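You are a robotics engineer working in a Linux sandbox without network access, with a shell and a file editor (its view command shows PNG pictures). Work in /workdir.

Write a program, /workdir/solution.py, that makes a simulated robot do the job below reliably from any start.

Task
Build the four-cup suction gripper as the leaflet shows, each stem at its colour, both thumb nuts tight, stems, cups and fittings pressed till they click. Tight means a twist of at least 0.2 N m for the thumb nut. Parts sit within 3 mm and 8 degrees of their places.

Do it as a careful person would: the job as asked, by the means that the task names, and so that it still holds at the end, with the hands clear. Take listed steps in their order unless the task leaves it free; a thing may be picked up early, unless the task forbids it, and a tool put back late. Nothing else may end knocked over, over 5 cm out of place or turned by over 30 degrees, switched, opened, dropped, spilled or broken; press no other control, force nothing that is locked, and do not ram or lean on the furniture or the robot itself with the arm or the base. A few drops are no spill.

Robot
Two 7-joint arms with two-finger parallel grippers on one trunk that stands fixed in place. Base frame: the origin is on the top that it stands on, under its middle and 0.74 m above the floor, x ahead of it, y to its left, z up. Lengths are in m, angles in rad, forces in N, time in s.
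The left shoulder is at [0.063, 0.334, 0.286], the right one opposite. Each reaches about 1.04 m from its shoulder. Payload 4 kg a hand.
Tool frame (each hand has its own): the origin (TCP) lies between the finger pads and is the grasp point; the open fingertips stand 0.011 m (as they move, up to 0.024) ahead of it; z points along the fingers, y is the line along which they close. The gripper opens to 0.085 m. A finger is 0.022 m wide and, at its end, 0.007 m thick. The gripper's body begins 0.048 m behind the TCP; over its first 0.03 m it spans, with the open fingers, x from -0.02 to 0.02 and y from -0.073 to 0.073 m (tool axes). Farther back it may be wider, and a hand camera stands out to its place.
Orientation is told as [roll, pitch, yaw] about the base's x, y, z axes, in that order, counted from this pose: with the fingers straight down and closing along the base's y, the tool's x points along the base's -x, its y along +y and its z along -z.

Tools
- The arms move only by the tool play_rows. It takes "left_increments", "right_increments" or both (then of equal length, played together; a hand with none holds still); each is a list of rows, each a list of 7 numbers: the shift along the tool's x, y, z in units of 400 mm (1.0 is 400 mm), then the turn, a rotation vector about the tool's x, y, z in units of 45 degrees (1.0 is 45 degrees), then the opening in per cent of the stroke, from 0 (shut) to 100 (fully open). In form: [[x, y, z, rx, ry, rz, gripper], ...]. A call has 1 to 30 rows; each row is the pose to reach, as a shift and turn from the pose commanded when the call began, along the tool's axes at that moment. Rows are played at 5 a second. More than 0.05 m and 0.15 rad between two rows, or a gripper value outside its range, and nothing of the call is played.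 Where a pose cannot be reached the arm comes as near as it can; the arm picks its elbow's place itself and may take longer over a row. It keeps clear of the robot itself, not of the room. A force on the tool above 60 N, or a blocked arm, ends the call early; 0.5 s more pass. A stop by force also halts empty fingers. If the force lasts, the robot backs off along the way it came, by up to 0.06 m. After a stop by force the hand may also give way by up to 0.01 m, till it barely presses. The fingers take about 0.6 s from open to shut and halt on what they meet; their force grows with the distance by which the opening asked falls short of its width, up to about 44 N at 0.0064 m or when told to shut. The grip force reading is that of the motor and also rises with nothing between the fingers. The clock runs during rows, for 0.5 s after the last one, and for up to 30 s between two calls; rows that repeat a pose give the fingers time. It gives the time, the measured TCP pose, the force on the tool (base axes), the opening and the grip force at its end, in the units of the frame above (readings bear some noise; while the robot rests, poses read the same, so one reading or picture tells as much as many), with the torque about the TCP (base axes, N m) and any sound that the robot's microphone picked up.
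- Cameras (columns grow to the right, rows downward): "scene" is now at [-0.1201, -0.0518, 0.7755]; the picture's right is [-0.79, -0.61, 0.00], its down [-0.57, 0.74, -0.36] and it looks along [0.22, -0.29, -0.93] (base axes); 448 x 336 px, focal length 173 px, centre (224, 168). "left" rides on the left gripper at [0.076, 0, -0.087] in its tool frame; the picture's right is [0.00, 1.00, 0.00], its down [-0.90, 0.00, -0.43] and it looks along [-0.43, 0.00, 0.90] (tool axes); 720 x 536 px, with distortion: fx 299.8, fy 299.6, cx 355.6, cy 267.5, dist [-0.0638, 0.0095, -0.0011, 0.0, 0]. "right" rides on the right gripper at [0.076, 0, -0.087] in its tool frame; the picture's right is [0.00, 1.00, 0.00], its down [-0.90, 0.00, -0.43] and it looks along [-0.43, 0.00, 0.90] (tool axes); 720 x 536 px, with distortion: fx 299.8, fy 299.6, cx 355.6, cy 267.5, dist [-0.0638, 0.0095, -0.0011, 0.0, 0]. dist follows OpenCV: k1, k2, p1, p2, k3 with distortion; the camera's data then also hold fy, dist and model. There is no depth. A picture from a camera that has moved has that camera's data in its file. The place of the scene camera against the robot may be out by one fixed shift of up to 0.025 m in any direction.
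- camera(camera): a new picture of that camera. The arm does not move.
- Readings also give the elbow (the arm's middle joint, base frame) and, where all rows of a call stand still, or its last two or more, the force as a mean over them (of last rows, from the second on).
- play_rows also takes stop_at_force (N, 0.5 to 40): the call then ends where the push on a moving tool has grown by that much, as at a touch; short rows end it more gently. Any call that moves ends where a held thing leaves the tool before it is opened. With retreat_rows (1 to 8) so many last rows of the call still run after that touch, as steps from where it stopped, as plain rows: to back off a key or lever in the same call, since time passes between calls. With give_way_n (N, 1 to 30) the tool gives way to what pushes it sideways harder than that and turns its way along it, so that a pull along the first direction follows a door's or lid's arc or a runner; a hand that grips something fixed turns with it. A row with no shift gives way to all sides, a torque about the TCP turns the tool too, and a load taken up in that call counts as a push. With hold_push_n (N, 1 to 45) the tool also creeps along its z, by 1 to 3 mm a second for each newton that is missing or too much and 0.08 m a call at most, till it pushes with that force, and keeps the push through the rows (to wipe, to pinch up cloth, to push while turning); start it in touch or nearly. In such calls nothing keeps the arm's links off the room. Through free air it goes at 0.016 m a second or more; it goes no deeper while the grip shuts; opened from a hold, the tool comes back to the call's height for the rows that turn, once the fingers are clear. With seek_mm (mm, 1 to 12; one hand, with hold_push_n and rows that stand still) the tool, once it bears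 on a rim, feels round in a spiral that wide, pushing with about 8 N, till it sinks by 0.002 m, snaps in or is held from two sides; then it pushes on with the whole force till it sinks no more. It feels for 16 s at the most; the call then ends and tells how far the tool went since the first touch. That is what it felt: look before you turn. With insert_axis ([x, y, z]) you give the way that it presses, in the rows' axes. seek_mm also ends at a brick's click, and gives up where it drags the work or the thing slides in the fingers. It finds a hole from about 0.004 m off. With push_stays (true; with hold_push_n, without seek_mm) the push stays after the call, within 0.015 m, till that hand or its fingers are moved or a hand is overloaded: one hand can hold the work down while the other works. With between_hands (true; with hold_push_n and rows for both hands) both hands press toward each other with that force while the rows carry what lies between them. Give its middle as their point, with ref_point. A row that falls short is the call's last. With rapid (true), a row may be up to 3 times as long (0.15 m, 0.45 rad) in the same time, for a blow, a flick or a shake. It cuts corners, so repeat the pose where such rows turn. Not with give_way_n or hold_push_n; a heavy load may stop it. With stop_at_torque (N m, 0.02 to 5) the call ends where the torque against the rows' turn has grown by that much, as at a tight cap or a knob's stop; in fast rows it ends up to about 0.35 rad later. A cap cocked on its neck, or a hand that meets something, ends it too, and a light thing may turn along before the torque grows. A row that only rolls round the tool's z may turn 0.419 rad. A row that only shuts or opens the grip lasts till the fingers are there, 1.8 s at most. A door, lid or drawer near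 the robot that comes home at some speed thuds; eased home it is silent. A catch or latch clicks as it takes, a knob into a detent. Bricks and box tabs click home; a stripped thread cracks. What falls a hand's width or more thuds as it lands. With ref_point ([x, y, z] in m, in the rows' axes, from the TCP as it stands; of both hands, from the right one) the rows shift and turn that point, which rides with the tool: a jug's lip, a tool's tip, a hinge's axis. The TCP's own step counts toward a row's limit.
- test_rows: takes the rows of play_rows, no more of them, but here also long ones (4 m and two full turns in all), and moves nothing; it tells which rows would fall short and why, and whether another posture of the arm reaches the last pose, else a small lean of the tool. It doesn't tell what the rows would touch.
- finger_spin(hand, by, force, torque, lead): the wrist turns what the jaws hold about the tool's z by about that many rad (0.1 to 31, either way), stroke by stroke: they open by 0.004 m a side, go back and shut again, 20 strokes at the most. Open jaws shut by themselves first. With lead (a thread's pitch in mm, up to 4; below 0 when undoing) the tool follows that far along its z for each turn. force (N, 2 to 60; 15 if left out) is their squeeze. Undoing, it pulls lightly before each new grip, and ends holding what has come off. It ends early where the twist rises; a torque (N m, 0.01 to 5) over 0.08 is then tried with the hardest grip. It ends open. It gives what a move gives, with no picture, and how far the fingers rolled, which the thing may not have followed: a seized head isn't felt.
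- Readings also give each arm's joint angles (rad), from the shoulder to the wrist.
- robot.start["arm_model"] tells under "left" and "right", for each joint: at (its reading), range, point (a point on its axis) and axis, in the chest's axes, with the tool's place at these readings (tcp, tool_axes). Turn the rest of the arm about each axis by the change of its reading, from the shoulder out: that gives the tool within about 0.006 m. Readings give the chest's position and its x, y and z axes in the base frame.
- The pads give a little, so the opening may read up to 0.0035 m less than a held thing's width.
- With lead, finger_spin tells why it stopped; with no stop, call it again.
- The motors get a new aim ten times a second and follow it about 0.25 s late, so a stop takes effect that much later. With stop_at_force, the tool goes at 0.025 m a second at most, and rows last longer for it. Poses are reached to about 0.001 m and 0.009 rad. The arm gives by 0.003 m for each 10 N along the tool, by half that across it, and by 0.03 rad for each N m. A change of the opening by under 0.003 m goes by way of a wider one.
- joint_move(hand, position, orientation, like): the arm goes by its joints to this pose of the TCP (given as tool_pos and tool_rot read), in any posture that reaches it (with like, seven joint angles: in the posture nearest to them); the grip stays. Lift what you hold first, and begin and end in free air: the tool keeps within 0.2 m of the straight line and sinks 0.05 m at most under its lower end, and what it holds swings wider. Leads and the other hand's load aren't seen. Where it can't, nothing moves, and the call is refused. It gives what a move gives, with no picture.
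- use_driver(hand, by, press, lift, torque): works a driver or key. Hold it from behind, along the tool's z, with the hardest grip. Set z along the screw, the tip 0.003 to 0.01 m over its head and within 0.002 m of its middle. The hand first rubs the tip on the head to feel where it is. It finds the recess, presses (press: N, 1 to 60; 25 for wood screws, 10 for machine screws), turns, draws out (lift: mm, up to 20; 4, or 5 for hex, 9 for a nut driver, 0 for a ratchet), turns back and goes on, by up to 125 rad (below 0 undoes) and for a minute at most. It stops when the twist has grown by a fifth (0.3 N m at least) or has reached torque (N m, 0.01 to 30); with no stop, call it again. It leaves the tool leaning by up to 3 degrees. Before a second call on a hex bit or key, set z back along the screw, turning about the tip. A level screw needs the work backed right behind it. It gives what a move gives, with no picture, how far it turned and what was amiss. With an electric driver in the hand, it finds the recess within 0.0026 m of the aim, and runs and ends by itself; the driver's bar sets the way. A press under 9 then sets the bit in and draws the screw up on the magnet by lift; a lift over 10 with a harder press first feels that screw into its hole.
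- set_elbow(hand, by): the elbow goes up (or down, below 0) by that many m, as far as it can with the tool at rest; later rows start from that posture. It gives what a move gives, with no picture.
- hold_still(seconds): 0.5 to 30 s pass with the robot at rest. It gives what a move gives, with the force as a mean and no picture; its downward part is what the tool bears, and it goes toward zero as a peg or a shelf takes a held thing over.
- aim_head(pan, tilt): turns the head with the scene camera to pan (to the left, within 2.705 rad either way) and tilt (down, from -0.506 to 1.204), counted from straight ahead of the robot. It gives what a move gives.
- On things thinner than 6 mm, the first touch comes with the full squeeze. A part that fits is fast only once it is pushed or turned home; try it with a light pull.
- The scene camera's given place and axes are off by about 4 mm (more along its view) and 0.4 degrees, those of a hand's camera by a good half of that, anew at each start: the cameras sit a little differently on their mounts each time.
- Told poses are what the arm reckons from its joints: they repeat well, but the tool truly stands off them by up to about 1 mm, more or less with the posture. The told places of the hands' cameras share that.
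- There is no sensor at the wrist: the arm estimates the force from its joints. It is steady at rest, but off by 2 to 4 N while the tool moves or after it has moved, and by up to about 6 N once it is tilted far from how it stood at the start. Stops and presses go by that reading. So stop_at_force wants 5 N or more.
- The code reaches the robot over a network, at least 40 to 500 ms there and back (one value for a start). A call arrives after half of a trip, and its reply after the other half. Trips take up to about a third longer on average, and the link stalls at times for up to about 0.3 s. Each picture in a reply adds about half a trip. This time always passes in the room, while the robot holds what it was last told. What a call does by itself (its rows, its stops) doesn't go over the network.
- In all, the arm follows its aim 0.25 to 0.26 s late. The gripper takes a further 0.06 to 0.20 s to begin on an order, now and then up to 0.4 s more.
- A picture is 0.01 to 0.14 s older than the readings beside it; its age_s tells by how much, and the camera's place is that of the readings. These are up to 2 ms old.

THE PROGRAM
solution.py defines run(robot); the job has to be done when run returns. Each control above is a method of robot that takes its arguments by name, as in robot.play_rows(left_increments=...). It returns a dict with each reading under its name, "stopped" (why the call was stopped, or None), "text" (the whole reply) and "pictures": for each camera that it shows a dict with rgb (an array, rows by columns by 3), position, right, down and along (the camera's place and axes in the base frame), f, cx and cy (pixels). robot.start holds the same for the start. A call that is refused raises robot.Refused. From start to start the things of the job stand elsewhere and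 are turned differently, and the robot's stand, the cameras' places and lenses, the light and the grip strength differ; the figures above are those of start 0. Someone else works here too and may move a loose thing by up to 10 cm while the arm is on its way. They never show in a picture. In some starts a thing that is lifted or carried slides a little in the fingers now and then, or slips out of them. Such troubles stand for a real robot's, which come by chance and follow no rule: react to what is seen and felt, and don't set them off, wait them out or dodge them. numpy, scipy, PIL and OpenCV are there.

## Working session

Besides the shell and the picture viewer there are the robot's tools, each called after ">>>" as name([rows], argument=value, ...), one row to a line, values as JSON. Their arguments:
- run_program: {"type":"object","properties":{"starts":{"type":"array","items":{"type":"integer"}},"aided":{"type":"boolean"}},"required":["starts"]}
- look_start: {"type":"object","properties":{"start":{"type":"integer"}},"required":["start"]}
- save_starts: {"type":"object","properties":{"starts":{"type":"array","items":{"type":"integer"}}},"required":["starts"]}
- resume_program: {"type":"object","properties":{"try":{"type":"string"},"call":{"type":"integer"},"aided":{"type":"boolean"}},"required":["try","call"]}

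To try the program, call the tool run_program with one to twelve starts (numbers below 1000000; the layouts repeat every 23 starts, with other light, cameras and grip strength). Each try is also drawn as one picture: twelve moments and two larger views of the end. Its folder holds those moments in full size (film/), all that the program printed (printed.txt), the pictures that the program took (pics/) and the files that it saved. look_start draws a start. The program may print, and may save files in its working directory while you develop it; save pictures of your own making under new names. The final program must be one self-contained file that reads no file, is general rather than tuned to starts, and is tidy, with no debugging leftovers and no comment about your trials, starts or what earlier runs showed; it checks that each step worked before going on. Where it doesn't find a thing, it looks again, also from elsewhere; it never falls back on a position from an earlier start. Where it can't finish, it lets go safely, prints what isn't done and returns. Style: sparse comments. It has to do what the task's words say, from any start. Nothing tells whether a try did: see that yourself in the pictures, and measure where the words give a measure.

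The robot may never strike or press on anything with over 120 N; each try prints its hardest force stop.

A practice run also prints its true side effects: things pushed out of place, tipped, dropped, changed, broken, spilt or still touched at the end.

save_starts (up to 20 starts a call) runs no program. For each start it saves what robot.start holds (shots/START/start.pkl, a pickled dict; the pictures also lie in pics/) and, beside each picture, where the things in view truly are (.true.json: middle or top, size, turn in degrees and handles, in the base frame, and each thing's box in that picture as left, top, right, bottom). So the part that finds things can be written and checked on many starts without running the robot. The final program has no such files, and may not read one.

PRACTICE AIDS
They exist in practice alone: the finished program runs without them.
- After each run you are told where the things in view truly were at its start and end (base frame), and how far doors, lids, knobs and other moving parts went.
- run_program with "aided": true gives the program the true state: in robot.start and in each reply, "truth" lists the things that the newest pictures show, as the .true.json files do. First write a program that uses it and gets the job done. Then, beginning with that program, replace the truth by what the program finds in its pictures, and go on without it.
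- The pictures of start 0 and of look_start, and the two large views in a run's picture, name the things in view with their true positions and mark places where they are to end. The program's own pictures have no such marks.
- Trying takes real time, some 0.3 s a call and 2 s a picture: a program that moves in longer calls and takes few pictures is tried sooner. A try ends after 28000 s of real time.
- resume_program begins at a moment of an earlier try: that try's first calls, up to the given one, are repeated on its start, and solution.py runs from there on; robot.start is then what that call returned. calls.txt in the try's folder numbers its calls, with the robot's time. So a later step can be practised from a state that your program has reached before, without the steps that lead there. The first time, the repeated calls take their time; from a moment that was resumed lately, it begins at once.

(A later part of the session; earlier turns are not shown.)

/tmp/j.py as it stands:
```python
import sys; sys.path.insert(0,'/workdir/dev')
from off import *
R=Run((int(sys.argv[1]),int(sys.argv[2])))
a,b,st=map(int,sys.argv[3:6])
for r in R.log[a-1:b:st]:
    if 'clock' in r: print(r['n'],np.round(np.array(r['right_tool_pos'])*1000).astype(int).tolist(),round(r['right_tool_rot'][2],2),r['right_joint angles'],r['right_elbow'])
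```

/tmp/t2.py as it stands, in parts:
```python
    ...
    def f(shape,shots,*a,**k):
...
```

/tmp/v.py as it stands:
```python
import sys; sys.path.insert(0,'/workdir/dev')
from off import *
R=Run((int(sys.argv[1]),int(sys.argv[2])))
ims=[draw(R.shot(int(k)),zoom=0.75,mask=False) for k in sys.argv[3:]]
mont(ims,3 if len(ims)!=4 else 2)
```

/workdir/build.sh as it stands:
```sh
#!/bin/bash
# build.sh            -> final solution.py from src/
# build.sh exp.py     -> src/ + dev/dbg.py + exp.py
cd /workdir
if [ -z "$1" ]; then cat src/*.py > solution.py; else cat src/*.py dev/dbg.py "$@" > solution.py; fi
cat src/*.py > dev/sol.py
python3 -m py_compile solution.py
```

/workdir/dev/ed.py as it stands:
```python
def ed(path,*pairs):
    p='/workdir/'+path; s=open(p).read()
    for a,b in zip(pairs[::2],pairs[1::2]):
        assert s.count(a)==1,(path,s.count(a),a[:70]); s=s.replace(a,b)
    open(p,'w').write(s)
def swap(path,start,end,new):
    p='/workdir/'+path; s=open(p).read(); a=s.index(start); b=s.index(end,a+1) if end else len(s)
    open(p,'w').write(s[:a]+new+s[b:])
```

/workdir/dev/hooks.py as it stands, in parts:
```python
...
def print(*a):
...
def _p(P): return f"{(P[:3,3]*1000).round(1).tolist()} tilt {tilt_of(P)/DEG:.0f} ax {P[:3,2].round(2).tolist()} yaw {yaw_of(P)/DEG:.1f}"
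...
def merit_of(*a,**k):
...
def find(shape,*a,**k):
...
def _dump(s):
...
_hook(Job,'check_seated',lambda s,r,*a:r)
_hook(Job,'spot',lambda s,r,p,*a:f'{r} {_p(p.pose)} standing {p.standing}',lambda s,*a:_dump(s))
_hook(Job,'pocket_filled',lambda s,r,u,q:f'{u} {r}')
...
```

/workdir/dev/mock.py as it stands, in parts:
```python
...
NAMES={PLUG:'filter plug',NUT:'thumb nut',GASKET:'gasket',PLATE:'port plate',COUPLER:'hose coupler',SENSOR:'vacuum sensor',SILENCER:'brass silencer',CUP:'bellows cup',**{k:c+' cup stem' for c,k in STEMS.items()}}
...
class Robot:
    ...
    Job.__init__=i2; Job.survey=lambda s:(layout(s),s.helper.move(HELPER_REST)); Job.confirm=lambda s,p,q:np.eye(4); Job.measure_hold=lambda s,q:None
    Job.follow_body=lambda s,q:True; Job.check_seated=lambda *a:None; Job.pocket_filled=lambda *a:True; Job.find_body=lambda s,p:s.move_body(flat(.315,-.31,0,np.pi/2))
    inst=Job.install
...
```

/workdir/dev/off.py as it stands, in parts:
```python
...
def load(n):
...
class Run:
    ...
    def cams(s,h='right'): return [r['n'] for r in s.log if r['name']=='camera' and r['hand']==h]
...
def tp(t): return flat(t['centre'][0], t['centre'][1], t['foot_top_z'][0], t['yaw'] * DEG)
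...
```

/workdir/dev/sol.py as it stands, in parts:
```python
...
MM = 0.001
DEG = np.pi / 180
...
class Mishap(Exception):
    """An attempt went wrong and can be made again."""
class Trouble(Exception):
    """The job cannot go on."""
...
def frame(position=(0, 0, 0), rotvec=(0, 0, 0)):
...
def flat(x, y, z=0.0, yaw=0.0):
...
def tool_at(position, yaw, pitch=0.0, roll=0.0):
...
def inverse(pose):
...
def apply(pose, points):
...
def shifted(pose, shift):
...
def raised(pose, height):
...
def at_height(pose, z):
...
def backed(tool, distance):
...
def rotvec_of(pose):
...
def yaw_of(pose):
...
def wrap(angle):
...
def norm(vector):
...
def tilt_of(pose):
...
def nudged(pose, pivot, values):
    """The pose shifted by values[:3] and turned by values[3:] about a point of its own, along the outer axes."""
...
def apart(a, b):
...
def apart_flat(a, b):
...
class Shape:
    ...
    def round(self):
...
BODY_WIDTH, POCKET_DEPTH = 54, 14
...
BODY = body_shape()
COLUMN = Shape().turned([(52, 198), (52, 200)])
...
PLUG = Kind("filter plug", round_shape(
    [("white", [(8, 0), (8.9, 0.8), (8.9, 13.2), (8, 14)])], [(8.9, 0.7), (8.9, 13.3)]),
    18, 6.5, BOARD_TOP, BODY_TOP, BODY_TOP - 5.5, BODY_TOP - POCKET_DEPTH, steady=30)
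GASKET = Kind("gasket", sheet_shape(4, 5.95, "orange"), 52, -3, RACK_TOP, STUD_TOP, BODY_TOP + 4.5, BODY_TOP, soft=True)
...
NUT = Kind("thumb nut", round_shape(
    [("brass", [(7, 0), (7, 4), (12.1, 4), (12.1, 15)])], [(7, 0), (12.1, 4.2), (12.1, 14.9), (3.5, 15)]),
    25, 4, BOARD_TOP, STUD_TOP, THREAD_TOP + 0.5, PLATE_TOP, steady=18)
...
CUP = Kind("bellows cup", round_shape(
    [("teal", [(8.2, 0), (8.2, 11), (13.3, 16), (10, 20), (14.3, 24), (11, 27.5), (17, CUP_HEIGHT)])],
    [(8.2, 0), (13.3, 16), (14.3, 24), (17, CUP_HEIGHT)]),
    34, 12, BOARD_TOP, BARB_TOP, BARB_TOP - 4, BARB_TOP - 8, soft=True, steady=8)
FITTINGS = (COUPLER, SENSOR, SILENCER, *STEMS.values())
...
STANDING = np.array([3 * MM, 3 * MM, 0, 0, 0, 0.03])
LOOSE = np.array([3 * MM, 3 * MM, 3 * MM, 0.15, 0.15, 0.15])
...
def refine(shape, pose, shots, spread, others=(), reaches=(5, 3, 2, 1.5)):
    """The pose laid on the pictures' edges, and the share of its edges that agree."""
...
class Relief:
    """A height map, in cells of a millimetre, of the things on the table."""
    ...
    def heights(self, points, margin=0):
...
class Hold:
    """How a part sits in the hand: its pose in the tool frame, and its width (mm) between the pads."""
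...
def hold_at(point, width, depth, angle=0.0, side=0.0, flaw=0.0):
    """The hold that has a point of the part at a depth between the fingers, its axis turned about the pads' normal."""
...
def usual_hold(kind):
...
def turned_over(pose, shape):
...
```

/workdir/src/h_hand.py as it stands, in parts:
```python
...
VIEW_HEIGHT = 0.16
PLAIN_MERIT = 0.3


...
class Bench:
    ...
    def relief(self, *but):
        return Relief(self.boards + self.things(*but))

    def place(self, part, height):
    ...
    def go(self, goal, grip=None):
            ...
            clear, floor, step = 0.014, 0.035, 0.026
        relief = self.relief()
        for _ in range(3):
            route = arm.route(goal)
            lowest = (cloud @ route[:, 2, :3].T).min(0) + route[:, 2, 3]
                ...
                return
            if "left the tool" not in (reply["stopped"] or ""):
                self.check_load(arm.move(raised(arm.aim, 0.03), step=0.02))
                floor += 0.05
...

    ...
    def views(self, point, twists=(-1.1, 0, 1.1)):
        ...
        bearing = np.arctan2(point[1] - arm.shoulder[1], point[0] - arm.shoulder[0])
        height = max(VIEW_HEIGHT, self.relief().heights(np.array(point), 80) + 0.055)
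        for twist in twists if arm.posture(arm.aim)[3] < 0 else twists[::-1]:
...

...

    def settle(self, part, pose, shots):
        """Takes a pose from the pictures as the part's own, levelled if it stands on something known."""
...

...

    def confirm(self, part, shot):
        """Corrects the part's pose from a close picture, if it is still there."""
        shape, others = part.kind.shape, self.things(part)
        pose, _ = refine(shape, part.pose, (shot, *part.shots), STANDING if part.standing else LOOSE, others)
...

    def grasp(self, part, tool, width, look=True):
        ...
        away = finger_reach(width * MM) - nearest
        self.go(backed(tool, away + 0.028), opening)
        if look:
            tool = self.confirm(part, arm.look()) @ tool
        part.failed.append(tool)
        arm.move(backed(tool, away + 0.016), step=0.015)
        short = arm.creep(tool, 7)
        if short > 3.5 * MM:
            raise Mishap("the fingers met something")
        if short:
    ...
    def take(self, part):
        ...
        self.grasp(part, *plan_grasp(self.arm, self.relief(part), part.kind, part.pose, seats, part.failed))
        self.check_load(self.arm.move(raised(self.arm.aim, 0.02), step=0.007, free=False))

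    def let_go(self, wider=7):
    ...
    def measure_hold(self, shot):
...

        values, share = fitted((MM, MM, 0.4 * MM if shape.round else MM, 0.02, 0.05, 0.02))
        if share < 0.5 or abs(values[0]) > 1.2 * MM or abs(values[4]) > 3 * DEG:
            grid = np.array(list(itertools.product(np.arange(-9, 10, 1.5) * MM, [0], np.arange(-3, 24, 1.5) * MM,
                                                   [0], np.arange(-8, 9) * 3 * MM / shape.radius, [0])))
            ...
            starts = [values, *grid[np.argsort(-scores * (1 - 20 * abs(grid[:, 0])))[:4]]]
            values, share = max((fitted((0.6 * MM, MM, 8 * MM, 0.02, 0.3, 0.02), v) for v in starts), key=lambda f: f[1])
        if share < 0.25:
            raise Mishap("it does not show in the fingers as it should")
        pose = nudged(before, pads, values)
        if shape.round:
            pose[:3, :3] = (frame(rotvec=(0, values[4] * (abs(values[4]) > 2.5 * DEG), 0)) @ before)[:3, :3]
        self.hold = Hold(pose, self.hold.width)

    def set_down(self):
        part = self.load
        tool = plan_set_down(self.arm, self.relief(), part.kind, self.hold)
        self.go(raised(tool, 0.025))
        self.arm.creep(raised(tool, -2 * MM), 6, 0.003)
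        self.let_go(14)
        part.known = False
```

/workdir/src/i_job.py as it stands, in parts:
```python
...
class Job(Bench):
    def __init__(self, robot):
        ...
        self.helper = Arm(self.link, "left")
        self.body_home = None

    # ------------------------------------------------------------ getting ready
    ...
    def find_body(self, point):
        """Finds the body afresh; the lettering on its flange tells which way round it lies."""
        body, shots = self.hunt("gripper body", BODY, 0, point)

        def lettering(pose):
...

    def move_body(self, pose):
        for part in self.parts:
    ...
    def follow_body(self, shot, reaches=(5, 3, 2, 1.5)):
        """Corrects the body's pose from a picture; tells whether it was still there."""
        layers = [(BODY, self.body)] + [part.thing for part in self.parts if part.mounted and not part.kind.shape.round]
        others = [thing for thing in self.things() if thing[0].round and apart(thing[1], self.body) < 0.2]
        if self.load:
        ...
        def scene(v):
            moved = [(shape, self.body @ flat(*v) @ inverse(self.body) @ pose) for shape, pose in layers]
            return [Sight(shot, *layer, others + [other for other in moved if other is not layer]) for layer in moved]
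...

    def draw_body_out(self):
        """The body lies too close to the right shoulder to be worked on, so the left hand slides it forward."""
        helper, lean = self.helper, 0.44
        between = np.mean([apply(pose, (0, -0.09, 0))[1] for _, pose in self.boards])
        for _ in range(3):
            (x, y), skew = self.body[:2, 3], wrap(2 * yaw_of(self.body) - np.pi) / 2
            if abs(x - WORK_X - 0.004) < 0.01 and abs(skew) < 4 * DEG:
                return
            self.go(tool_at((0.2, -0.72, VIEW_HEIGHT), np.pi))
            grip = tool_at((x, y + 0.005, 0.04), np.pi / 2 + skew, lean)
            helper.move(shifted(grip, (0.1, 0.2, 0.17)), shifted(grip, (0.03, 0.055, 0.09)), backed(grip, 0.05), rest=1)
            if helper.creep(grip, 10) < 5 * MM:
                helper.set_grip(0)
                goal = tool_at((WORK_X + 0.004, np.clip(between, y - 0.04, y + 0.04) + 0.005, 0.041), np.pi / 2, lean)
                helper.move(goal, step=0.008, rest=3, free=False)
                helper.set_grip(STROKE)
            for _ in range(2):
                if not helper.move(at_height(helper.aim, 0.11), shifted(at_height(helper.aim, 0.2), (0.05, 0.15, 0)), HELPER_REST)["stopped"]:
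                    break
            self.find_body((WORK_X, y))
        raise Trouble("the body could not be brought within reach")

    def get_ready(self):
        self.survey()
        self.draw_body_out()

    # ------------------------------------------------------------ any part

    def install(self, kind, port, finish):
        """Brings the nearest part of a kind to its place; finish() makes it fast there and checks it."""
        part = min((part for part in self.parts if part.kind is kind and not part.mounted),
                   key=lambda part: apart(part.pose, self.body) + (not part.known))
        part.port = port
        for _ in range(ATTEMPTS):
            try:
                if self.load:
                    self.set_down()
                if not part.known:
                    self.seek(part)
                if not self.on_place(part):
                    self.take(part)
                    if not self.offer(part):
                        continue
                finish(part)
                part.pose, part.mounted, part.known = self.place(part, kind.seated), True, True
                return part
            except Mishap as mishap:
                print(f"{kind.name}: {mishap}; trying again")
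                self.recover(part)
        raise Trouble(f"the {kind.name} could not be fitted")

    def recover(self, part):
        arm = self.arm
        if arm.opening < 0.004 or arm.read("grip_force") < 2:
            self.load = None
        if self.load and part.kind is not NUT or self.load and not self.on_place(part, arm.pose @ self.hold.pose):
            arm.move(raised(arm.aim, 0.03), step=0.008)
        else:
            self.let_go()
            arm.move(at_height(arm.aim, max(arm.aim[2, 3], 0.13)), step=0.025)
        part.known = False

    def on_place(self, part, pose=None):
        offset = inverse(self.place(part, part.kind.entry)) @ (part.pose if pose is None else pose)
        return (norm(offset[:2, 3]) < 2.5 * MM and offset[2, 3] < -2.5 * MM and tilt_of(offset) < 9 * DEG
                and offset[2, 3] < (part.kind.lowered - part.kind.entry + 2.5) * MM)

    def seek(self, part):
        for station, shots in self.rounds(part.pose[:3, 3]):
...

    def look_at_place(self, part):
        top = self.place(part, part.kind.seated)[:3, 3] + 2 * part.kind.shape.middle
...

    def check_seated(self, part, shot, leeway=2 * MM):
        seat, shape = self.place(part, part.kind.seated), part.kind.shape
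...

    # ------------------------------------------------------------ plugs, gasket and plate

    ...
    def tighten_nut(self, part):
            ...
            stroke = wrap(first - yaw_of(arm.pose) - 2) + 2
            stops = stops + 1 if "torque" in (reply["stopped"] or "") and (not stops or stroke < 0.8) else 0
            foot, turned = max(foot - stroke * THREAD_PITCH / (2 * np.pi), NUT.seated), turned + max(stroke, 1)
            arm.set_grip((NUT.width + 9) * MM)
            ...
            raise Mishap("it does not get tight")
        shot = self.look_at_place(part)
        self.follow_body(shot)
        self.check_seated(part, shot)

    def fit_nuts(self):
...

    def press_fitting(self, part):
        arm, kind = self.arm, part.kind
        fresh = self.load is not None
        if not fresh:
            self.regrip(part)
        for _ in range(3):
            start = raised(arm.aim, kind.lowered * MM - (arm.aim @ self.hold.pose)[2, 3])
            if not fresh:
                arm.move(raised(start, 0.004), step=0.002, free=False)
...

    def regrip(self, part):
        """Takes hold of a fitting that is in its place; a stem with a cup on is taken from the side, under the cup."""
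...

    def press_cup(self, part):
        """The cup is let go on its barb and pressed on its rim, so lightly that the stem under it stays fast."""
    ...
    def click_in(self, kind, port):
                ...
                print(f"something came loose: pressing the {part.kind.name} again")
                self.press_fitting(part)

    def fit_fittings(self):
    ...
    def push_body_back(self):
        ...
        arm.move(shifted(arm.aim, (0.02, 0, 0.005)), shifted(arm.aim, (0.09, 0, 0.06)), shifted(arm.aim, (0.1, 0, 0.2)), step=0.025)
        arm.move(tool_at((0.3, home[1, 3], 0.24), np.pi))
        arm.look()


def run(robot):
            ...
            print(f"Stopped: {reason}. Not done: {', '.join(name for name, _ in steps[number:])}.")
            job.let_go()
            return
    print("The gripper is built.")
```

```bash
cd /workdir && PYTHONPATH=dev python3 - <<'E'
from ed import *
ed('src/h_hand.py','PLAIN_MERIT = 0.3\n','PLAIN_MERIT, SURE_MERIT = 0.3, 0.47\n',
'''        return Relief(self.boards + self.things(*but))
''','''        columns = [(COLUMN, flat(*self.arm.shoulder[:2] * side)) for side in ((1, 1), (0, 0), (1, -1))]
        return Relief(columns + self.boards + self.things(*but))
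''',
'''        relief = self.relief()
        for _ in range(3):
            route''','''        relief = Relief(self.boards + self.things())
        if abs(arm.read("joint angles")[2]) > 1.6 and not self.load:
            arm.straighten()
        for _ in range(3):
            route''',
'''            if "left the tool" not in (reply["stopped"] or ""):
''','''            if not reply["stopped"]:
                arm.straighten()
            elif "left the tool" not in reply["stopped"]:
''',
'self.relief().heights(np.array(point), 80)','Relief(self.things()).heights(np.array(point), 80)')
swap('src/h_hand.py','    def settle(self','    def confirm(','''    def spot(self, part, shots, point, radius):
        """The likeliest (merit, pose, pictures) of a loose part, however it lies."""
        shape = part.kind.shape
        found = [(merit - 0.05 * sum(apart(tool, pose) < 0.06 for tool in part.failed[1:4]), pose, shots)
                 for merit, pose in find(shape, shots, point, radius, self.relief(part), self.things(part))]
        return max(found, key=lambda entry: entry[0], default=(0, None, shots))

    def settle(self, part, pose, shots):
        """Takes a pose from the pictures as the part's own, levelled if it stands on something known."""
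        shape, others = part.kind.shape, self.things(part)
        if part.kind is PLUG and pose[2, 2] < 0:
            pose = turned_over(pose, shape)
        part.pose, part.known, part.standing, part.shots = pose, True, False, tuple(shots)
        middle = apply(pose, shape.middle)
        foot = middle[2] - shape.middle[2]
        ground = np.percentile(self.relief(part).heights(apply(pose, shape.hull)), 60 if shape.round else 97)
        level = min(ground, part.kind.stands * MM, key=lambda z: abs(z - foot))
        if tilt_of(pose) < (22 if shape.round else 2.5) * DEG and abs(level - foot) < 4 * MM:
            upright, _ = refine(shape, flat(*middle[:2], level, yaw_of(pose)), shots, STANDING, others)
            if merit_of(shape, upright, shots, others) > 0.87 * merit_of(shape, pose, shots, others):
                part.pose, part.standing, part.shots = upright, True, ()

''')
ed('src/h_hand.py','''        self.go(backed(tool, away + 0.028), opening)
        if look:
            tool = self.confirm(part, arm.look()) @ tool
        part.failed.append(tool)
''','''        part.failed.append(tool)
        self.go(backed(tool, away + 0.028), opening)
        if look:
            tool = self.confirm(part, arm.look()) @ tool
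''','''        self.check_load(self.arm.move(raised(self.arm.aim, 0.02), step=0.007, free=False))
''','''        if self.arm.creep(raised(self.arm.aim, 0.02), 11) > 0.01:
            self.let_go()
            raise Mishap("it is caught on something")
        self.check_load(self.link.state)
''','''        values, share = fitted((MM, MM, 0.4 * MM if shape.round else MM, 0.02, 0.05, 0.02))
        if share < 0.5 or abs(values[0]) > 1.2 * MM or abs(values[4]) > 3 * DEG:
''','''        values, share = fitted((MM, MM, MM, 1e-4, 1e-4, 0.02))
        if share < 0.62 or abs(values[:3]).max() > 1.3 * MM or not self.load.standing:
''','''            values, share = max((fitted((0.6 * MM, MM, 8 * MM, 0.02, 0.3, 0.02), v) for v in starts), key=lambda f: f[1])
''','''            values, share = max((fitted((MM, MM, 8 * MM, 0.02, 0.3, 0.02), v) for v in starts), key=lambda f: f[1])
            if self.load.standing and abs(values[3:5]).max() < (4 if shape.round else 1.2) * DEG:
                values, share = fitted((0.5 * MM, MM, 8 * MM, 1e-4, 1e-4, 0.02), values * (1, 1, 1, 0, 0, 1))
''','''        pose = nudged(before, pads, values)
        if shape.round:
            pose[:3, :3] = (frame(rotvec=(0, values[4] * (abs(values[4]) > 2.5 * DEG), 0)) @ before)[:3, :3]
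        self.hold = Hold(pose, self.hold.width)
''','''        self.hold = Hold(nudged(before, pads, values), self.hold.width)
''')
swap('src/h_hand.py','    def set_down(self)',None,'''    def set_down(self):
        """Puts the load on a free spot or, if there is none, back where it was taken from."""
        part = self.load
        tool = plan_set_down(self.arm, self.relief(), part.kind, self.hold)
        if tool is None:
            tool = part.pose @ inverse(self.hold.pose)
        self.go(raised(tool, 0.025))
        self.arm.creep(raised(tool, -MM), 6, 0.003)
        self.let_go(14)
        part.known = False
''')
# ---- job
swap('src/i_job.py','    def draw_body_out(self)','    def get_ready(','''    def draw_body_out(self):
        """Where the body lies too close to the right shoulder to be worked on, the left hand slides it forward."""
        helper, lean = self.helper, 0.44
        between = np.mean([pose[1, 3] for _, pose in self.boards])
        for attempt in itertools.count():
            (x, y), skew = self.body[:2, 3], wrap(2 * yaw_of(self.body) - np.pi) / 2
            if -0.007 < x - WORK_X < 0.025 and abs(skew) < 8 * DEG:
                return
            if attempt == 4 or any(part.mounted and part.kind in FITTINGS for part in self.parts):
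                raise Trouble("the body could not be brought within reach")
            self.go(tool_at((0.22, -0.72, VIEW_HEIGHT), np.pi))
            hold = tool_at((0, np.clip(self.arm.shoulder[1] + 0.045 + 0.01 * attempt - y, 0.005, 0.04), 0.04), np.pi / 2, lean)
            grip = flat(x, y, 0, skew) @ hold
            helper.move(shifted(grip, (0.1, 0.2, 0.17)), shifted(grip, (0.03, 0.055, 0.1)), backed(grip, 0.06), rest=1)
            if self.follow_body(helper.look(), (9, 6, 3, 2, 1.5)) and helper.creep(grip, 10) < 6 * MM:
                helper.set_grip(0)
                if abs(helper.opening / MM - BODY_WIDTH) < 4:
                    helper.move(flat(WORK_X + 0.004, between, 0.001) @ hold, step=0.008, rest=3, free=False)
                helper.set_grip(STROKE)
            for _ in range(2):
                lifted = at_height(helper.aim, max(helper.aim[2, 3], 0.11))
                if not helper.move(lifted, shifted(lifted, (0.05, 0.15, 0.09)), HELPER_REST)["stopped"]:
                    break
            self.find_body((WORK_X, between))

''')
swap('src/i_job.py','    def install(self','    def look_at_place(','''    def install(self, kind, port, finish):
        """Brings the nearest part of a kind to its place; finish() makes it fast there and checks it."""
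        part = min((part for part in self.parts if part.kind is kind and not part.mounted),
                   key=lambda part: apart(part.pose, self.body) + (not part.known))
        part.port, finished = port, 0
        for _ in range(ATTEMPTS):
            try:
                if self.load and len(part.failed) > 1:
                    self.set_down()
                if not self.load:
                    if not part.known:
                        self.seek(part)
                    if not self.on_place(part) or kind in FITTINGS or finished > 1 + 2 * (kind is NUT):
                        self.draw_body_out()
                        self.take(part)
                        finished = 0
                if self.load and not self.offer(part):
                    self.set_down()
                    continue
                finished += 1
                finish(part)
                part.pose, part.mounted, part.known = self.place(part, kind.seated), True, True
                return
            except Mishap as mishap:
                print(f"{kind.name}: {mishap}; trying again")
                self.recover(part)
        raise Trouble(f"the {kind.name} could not be fitted")

    def recover(self, part):
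        arm = self.arm
        if self.load and (arm.opening < 0.004 or arm.read("grip_force") < 2):
            lost = arm.aim @ self.hold.pose
            part.pose, self.load = shifted(lost, (part.pose - lost)[:3, 3].clip(-0.05, 0.05)), None
        if self.load:
            part.failed.append(arm.aim)
            arm.creep(raised(arm.aim, 0.025), 12)
        else:
            if arm.read("grip_force") > 2 or arm.aim[2, 3] < 0.13:
                self.let_go()
            part.known = False

    def on_place(self, part):
        kind = part.kind
        offset = inverse(self.place(part, 0)) @ part.pose
        x, y, foot = (apply(offset, kind.shape.middle) - kind.shape.middle) / MM
        aligned = kind.shape.round or offset[0, 0] > 0.99 or kind is GASKET and offset[0, 0] < -0.99
        return np.hypot(x, y) < 3 and kind.seated - 4 < foot < kind.lowered + 2 and tilt_of(offset) < 20 * DEG and aligned

    def seek(self, part):
        """Looks for a loose part where it may be and, unless it shows plainly there, all along the table."""
        best = (0.8 * PLAIN_MERIT, None, ())
        for station, shots in self.rounds(part.pose[:3, 3]):
            if norm(station - self.body[:2, 3]) < 0.17:
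                if not any(map(self.follow_body, shots)):
                    self.find_body(self.body[:2, 3])
                if part.kind is PLUG and self.fell_into_pocket(part, shots):
                    return
            best = max(best, self.spot(part, shots, station, 0.3), key=lambda entry: entry[0])
            if best[0] > SURE_MERIT:
                break
        merit, pose, shots = best
        if pose is None:
            raise Trouble(f"the {part.kind.name} is nowhere to be seen")
        if apart_flat(pose, shots[0].tool) > 0.13:
            closer = self.spot(part, self.views(pose[:3, 3]), pose[:3, 3], 0.06)
            merit, pose, shots = closer if closer[0] > 0.8 * merit else best
        self.settle(part, pose, shots)

    def aim_at_place(self, part, tool):
        """Looks at the load over its place; returns the tool pose that brings it in, if there is one."""
        kind, before = part.kind, self.hold
        hover = raised(tool, (kind.entry - kind.lowered + 20) * MM)
        self.go(hover if kind.shape.round else self.arm.within_reach(shifted(hover, (-0.055, 0, 0.02))))
        shot = self.arm.look()
        self.measure_hold(shot)
        if not self.follow_body(shot):
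            self.find_body(self.body[:2, 3])
        seats = same_poses(kind, self.place(part, kind.lowered))
        aimed = max(seats @ inverse(self.hold.pose), key=lambda pose: pose[:3, 1] @ tool[:3, 1])
        if apart(aimed, tool) < 8 * MM and abs(self.hold.askew - before.askew) < 4 * DEG:
            return aimed
        return stance(self.arm, self.relief(), self.hold, seats, tool)

    def offer(self, part):
        """Carries the load to its place and lowers it in, unless it has to be gripped anew for that."""
        arm, kind = self.arm, part.kind
        depth = (kind.entry - kind.lowered) * MM
        tool = stance(arm, self.relief(), self.hold, same_poses(kind, self.place(part, kind.lowered)), arm.aim)
        for ahead, aside in ((0, 0), (0, 0), (1, 0), (-1, 0), (0, 1), (0, -1)):
            if tool is not None:
                tool = self.aim_at_place(part, tool)
            if tool is None:
                return False
            goal = shifted(tool, (ahead * MM, aside * MM, 0))
            if apart_flat(arm.aim, goal) > 0.01 or norm(rotvec_of(inverse(arm.aim) @ goal)) > 0.1:
                self.go(raised(goal, depth + 0.015))
            self.check_load(arm.move(raised(goal, depth + 0.012), raised(goal, depth + 0.003), step=0.008, rest=1))
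            self.heard = len(self.link.sounds)
            short = arm.creep(goal, 10 if kind in FITTINGS else 6, 0.0015 if kind.shape.round else 0.003)
            self.check_load(self.link.state)
            if short < (max(depth - 0.003, 0.002) if kind.shape.round else 0.008):
                return True
            self.check_load(arm.move(raised(goal, depth + 0.01), step=0.006))
        raise Mishap("it does not go in")

''')
swap('src/i_job.py','    def check_seated(self','    # ------------------------------------------------------------ plugs','''    def check_seated(self, part):
        shape, part.pose = part.kind.shape, self.place(part, part.kind.seated)
        for closely in (False, True):
            shots = self.views(part.pose[:3, 3]) if closely else [self.look_at_place(part)]
            self.follow_body(shots[len(shots) // 2])
            seat, others = self.place(part, part.kind.seated), self.things(part)
            pose, _ = refine(shape, seat, shots, LOOSE / 3, others)
            points = [shape.middle] if shape.round else shape.hull
            if merit_of(shape, pose, shots, others) > 0.8 * PLAIN_MERIT and abs(apply(pose - seat, points)).max() < 2.2 * MM:
                return
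        raise Mishap("it does not sit in its place")

''')
ed('src/i_job.py','''            self.let_go(14)
        part.pose = self.place(part, part.kind.seated)
        self.check_seated(part, self.look_at_place(part), 2.5 * MM)
''','''            self.let_go(14)
        self.check_seated(part)
''','''        shot = self.look_at_place(part)
        self.follow_body(shot)
        self.check_seated(part, shot)
''','''        self.check_seated(part)
''','''            stops = stops + 1 if "torque" in (reply["stopped"] or "") and (not stops or stroke < 0.8) else 0
''','''            stops = 0 if "torque" not in (reply["stopped"] or "") else 1 if stroke > 0.3 else stops + 1
''',
'''        """Finds the body afresh; the lettering on its flange tells which way round it lies."""
        body, shots = self.hunt("gripper body", BODY, 0, point)
''','''        """Finds the body afresh, by its top layer; the lettering on its flange tells which way round it lies."""
        shape, top = self.layers()[-1] if self.body is not None else (BODY, frame())
        pose, shots = self.hunt("gripper body", shape, top[2, 3] / MM, point)
        body = at_height(pose, 0)
''','''    def move_body(self, pose):''','''    def layers(self):
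        return [(BODY, self.body)] + [part.thing for part in self.parts if part.mounted and not part.kind.shape.round]

    def move_body(self, pose):''','''        layers = [(BODY, self.body)] + [part.thing for part in self.parts if part.mounted and not part.kind.shape.round]
        others =''','''        others =''','inverse(self.body) @ pose) for shape, pose in layers]','inverse(self.body) @ pose) for shape, pose in self.layers()]',
'        self.body_home = None\n','        self.body_home, self.colours, self.heard = None, (), 0\n')
swap('src/i_job.py','    def press_fitting(self','    def regrip(','''    def press_fitting(self, part):
        arm = self.arm
        start = raised(arm.aim, part.kind.lowered * MM - (arm.aim @ self.hold.pose)[2, 3])
        if not self.press(start, np.arange(1.5, 8, 0.8), 18):
            raise Mishap("it does not click")
        self.let_go()

''')
swap('src/i_job.py','    def regrip(self','    def press_cup(','''    def press_again(self, part):
        """Draws a fitting up a little and clicks it in anew; a stem with a cup on is taken from the side."""
        arm, kind = self.arm, part.kind
        cups = [cup for cup in self.parts if cup.kind is CUP and cup.mounted and cup.port == part.port]
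        hold = hold_at((0, 0, 31), kind.width, 5, -0.9) if cups else usual_hold(kind)
        tool = stance(arm, self.relief(part, *cups), hold, same_poses(kind, part.pose))
        if tool is None:
            raise Mishap("there is no room for the fingers")
        self.grasp(part, tool, kind.width, look=False)
        arm.move(raised(arm.aim, 0.005), step=0.002, free=False)
        self.heard = len(self.link.sounds)
        self.press_fitting(part)
        part.pose = self.place(part, kind.seated)

''')
ed('src/i_job.py','''again")
                self.press_fitting(part)''','''again")
                self.press_again(part)''','''        arm.move(tool_at((0.3, home[1, 3], 0.24), np.pi))
        arm.look()
''','''        arm.move(tool_at((0.36, home[1, 3], 0.24), np.pi))

    def give_up(self):
        try:
            if self.load:
                self.set_down()
        except Mishap:
            self.arm.creep(at_height(self.arm.aim, 0.025), 6)
        self.let_go()
''','''            job.let_go()
''','''            job.give_up()
''')
ed('dev/hooks.py',"lambda s,r,p,*a:f'{r} {_p(p.pose)} standing {p.standing}',lambda s,*a:_dump(s))","None,lambda s,*a:_dump(s))\n_hook(Job,'settle',lambda s,r,p,*a:f'{_p(p.pose)} standing {p.standing}')")
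ed('dev/mock.py','Job.follow_body=lambda s,q:True','Job.follow_body=lambda s,q,r=0:True')
E
./build.sh; python3 dev/mock.py 2>&1 | tail -30; cat /tmp/t2.py | head -40
```

```text
filter plug 96 clock 49 calls 23 cpu 0.3
filter plug 32 clock 72 calls 37 cpu 0.3
filter plug -32 clock 96 calls 51 cpu 0.3
filter plug -96 clock 120 calls 65 cpu 0.3
gasket 0 clock 143 calls 78 cpu 0.3
port plate 0 clock 165 calls 91 cpu 0.4
thumb nut 64 clock 291 calls 161 cpu 0.4
thumb nut -64 clock 327 calls 183 cpu 0.3
hose coupler -128 clock 352 calls 199 cpu 0.3
vacuum sensor 0 clock 378 calls 215 cpu 0.3
brass silencer 128 clock 402 calls 231 cpu 0.3
red stem -96 clock 428 calls 247 cpu 0.3
yellow stem -32 clock 453 calls 263 cpu 0.3
green stem 32 clock 479 calls 279 cpu 0.3
blue stem 96 clock 503 calls 295 cpu 0.3
bellows cup -96 clock 534 calls 316 cpu 0.3
bellows cup -32 clock 566 calls 337 cpu 0.3
bellows cup 32 clock 598 calls 358 cpu 0.3
bellows cup 96 clock 630 calls 379 cpu 0.3
The gripper is built.
644.9000000000033 384
import sys,time; sys.path.insert(0,'/workdir/dev')
from mock import *
for st in map(int,sys.argv[1:]):
    R=Run((19,st)); T=sum((R.log[k-1]['truth'] for k in (4,12,14,16)),[]); t0=time.time()
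    r=Robot(); j=Job(r); r.job=j; j.arm.eye=R.shot(4).eye; seq=iter([10,8,6]*3)
    j.go=lambda *a:None; j.arm.look=lambda:R.shot(next(seq))
    j.views=lambda p,*a:[R.shot(k) for k in ((4,6) if p[1]<-.5 else (12,) if p[1]<-.2 else (14,16))]
    f0=sol.find
    def f(shape,shots,*a,**k):
        o=f0(shape,shots,*a,**k); print(next((n for kk,n in NAMES.items() if kk.shape is shape),'body' if shape is BODY else 'board')[:8],' '.join('%.2f'%m for m,p in o[:5 if shape in(PLUG.shape,CUP.shape) else 3 if shape is NUT.shape else 2]),end=' | '); return o
    sol.find=f; j.survey(); sol.find=f0
    print('\n',st,'%.0fs'%(time.time()-t0),[round(1000*min([apart(p.pose,tp(t)) for t in T if t['name']==NAMES[p.kind]] or [0]),1) for p in j.parts],'yaw',round(yaw_of(j.body)/DEG),[(p[:2,3].round(3),round(yaw_of(p)/DEG)) for _,p in j.boards], (inverse(j.arm.eye.told)@j.arm.eye.mount)[:3,3]*1000)
print({t['name'] for t in T})
```

```bash
cd /workdir && cat > /tmp/t2.py <<'E'
import sys,time; sys.path.insert(0,'/workdir/dev')
from mock import *
for st in map(int,sys.argv[2:]):
    R=Run((int(sys.argv[1]),st)); c=R.cams(); T=sum((R.log[k-1].get('truth',[]) for k in c[:12]),[]); t0=time.time()
    r=Robot(); j=Job(r); r.job=j; j.arm.eye=R.shot(c[0]).eye; seq=iter(c)
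    j.go=lambda *a:None; j.arm.look=lambda:R.shot(next(seq))
    f0=sol.find
    def f(shape,shots,*a,**k):
        o=f0(shape,shots,*a,**k); print(next((n for kk,n in NAMES.items() if kk.shape is shape),'body' if shape is BODY else 'board')[:6],' '.join('%.0f'%(100*m) for m,p in o[:5 if shape in(PLUG.shape,CUP.shape) else 3 if shape is NUT.shape else 2]),end='|'); return o
    sol.find=f; j.survey(); sol.find=f0
    print('\n',st,'%.0fs'%(time.time()-t0),[round(1000*min([apart(p.pose,tp(t)) for t in T if t['name']==NAMES[p.kind]] or [0]),1) for p in j.parts],'yaw',round(yaw_of(j.body)/DEG),[(p[:2,3].round(3).tolist(),round(yaw_of(p)/DEG)) for _,p in j.boards])
E
python3 /tmp/t2.py 20 23 25 27; ./build.sh dev/hooks.py
```

```text
gasket 68 64|gasket 68 47|gasket 68 54|port p 76 54|gasket 84 52|port p 78 56|thumb  77 71|filter 75 70 66 62 31|board 45 32|body 58 35|board 62 47|bellow 70 68 65 63 10|red cu 53|yellow 66 22|green  51|blue c 58|vacuum 73 13|hose c 50|brass  67|board 70 52|
 23 39s [0.3, 0.3, 0.2, 0.2, 0.3, 0.2, 0.2, 0.1, 0.4, 59.6, 0.1, 0.2, 0.6, 0.3, 0.2, 0.3, 0.6, 0.1, 0.4] yaw 86 [([0.202, -0.62], 90), ([0.204, -0.0], 86)]
gasket 75 62|gasket 74 51|gasket 79 59|port p 80 54|gasket 88 55|port p 81 60|thumb  81 73|filter 73 72 63 55 27|board 50 33|body 56 32|board 62 46|bellow 71 70 69 67|red cu 49|yellow 68 19|green  51|blue c 57|vacuum 74 8|hose c 45|brass  64|board 70 52|
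 25 36s [0.3, 0.3, 0.3, 0.5, 0.7, 0.3, 0.6, 0.5, 0.1, 0.1, 0.4, 1.0, 0.4, 1.5, 0.5, 0.3, 0.6, 0.7, 0.5] yaw 88 [([0.2, -0.615], 88), ([0.205, 0.001], 86)]
gasket 85 70|gasket 82 48|gasket 83 55|port p 81 56|gasket 91 57|port p 81 60|thumb  84 78|filter 76 72 64 63 28|board 50 34|body 52 30|board 65 49|bellow 73 69 68 66|red cu 41|yellow 68 22|green  49|blue c 55|vacuum 72|hose c 44|brass  67|board 73 53|
 27 38s [0.4, 0.3, 0.5, 0.4, 0.7, 0.4, 0.4, 0.7, 0, 0, 0, 0, 0.6, 0.3, 0.2, 0.1, 1.0, 0.5, 0.6] yaw 94 [([0.202, -0.62], 90), ([0.201, -0.006], 91)]
```

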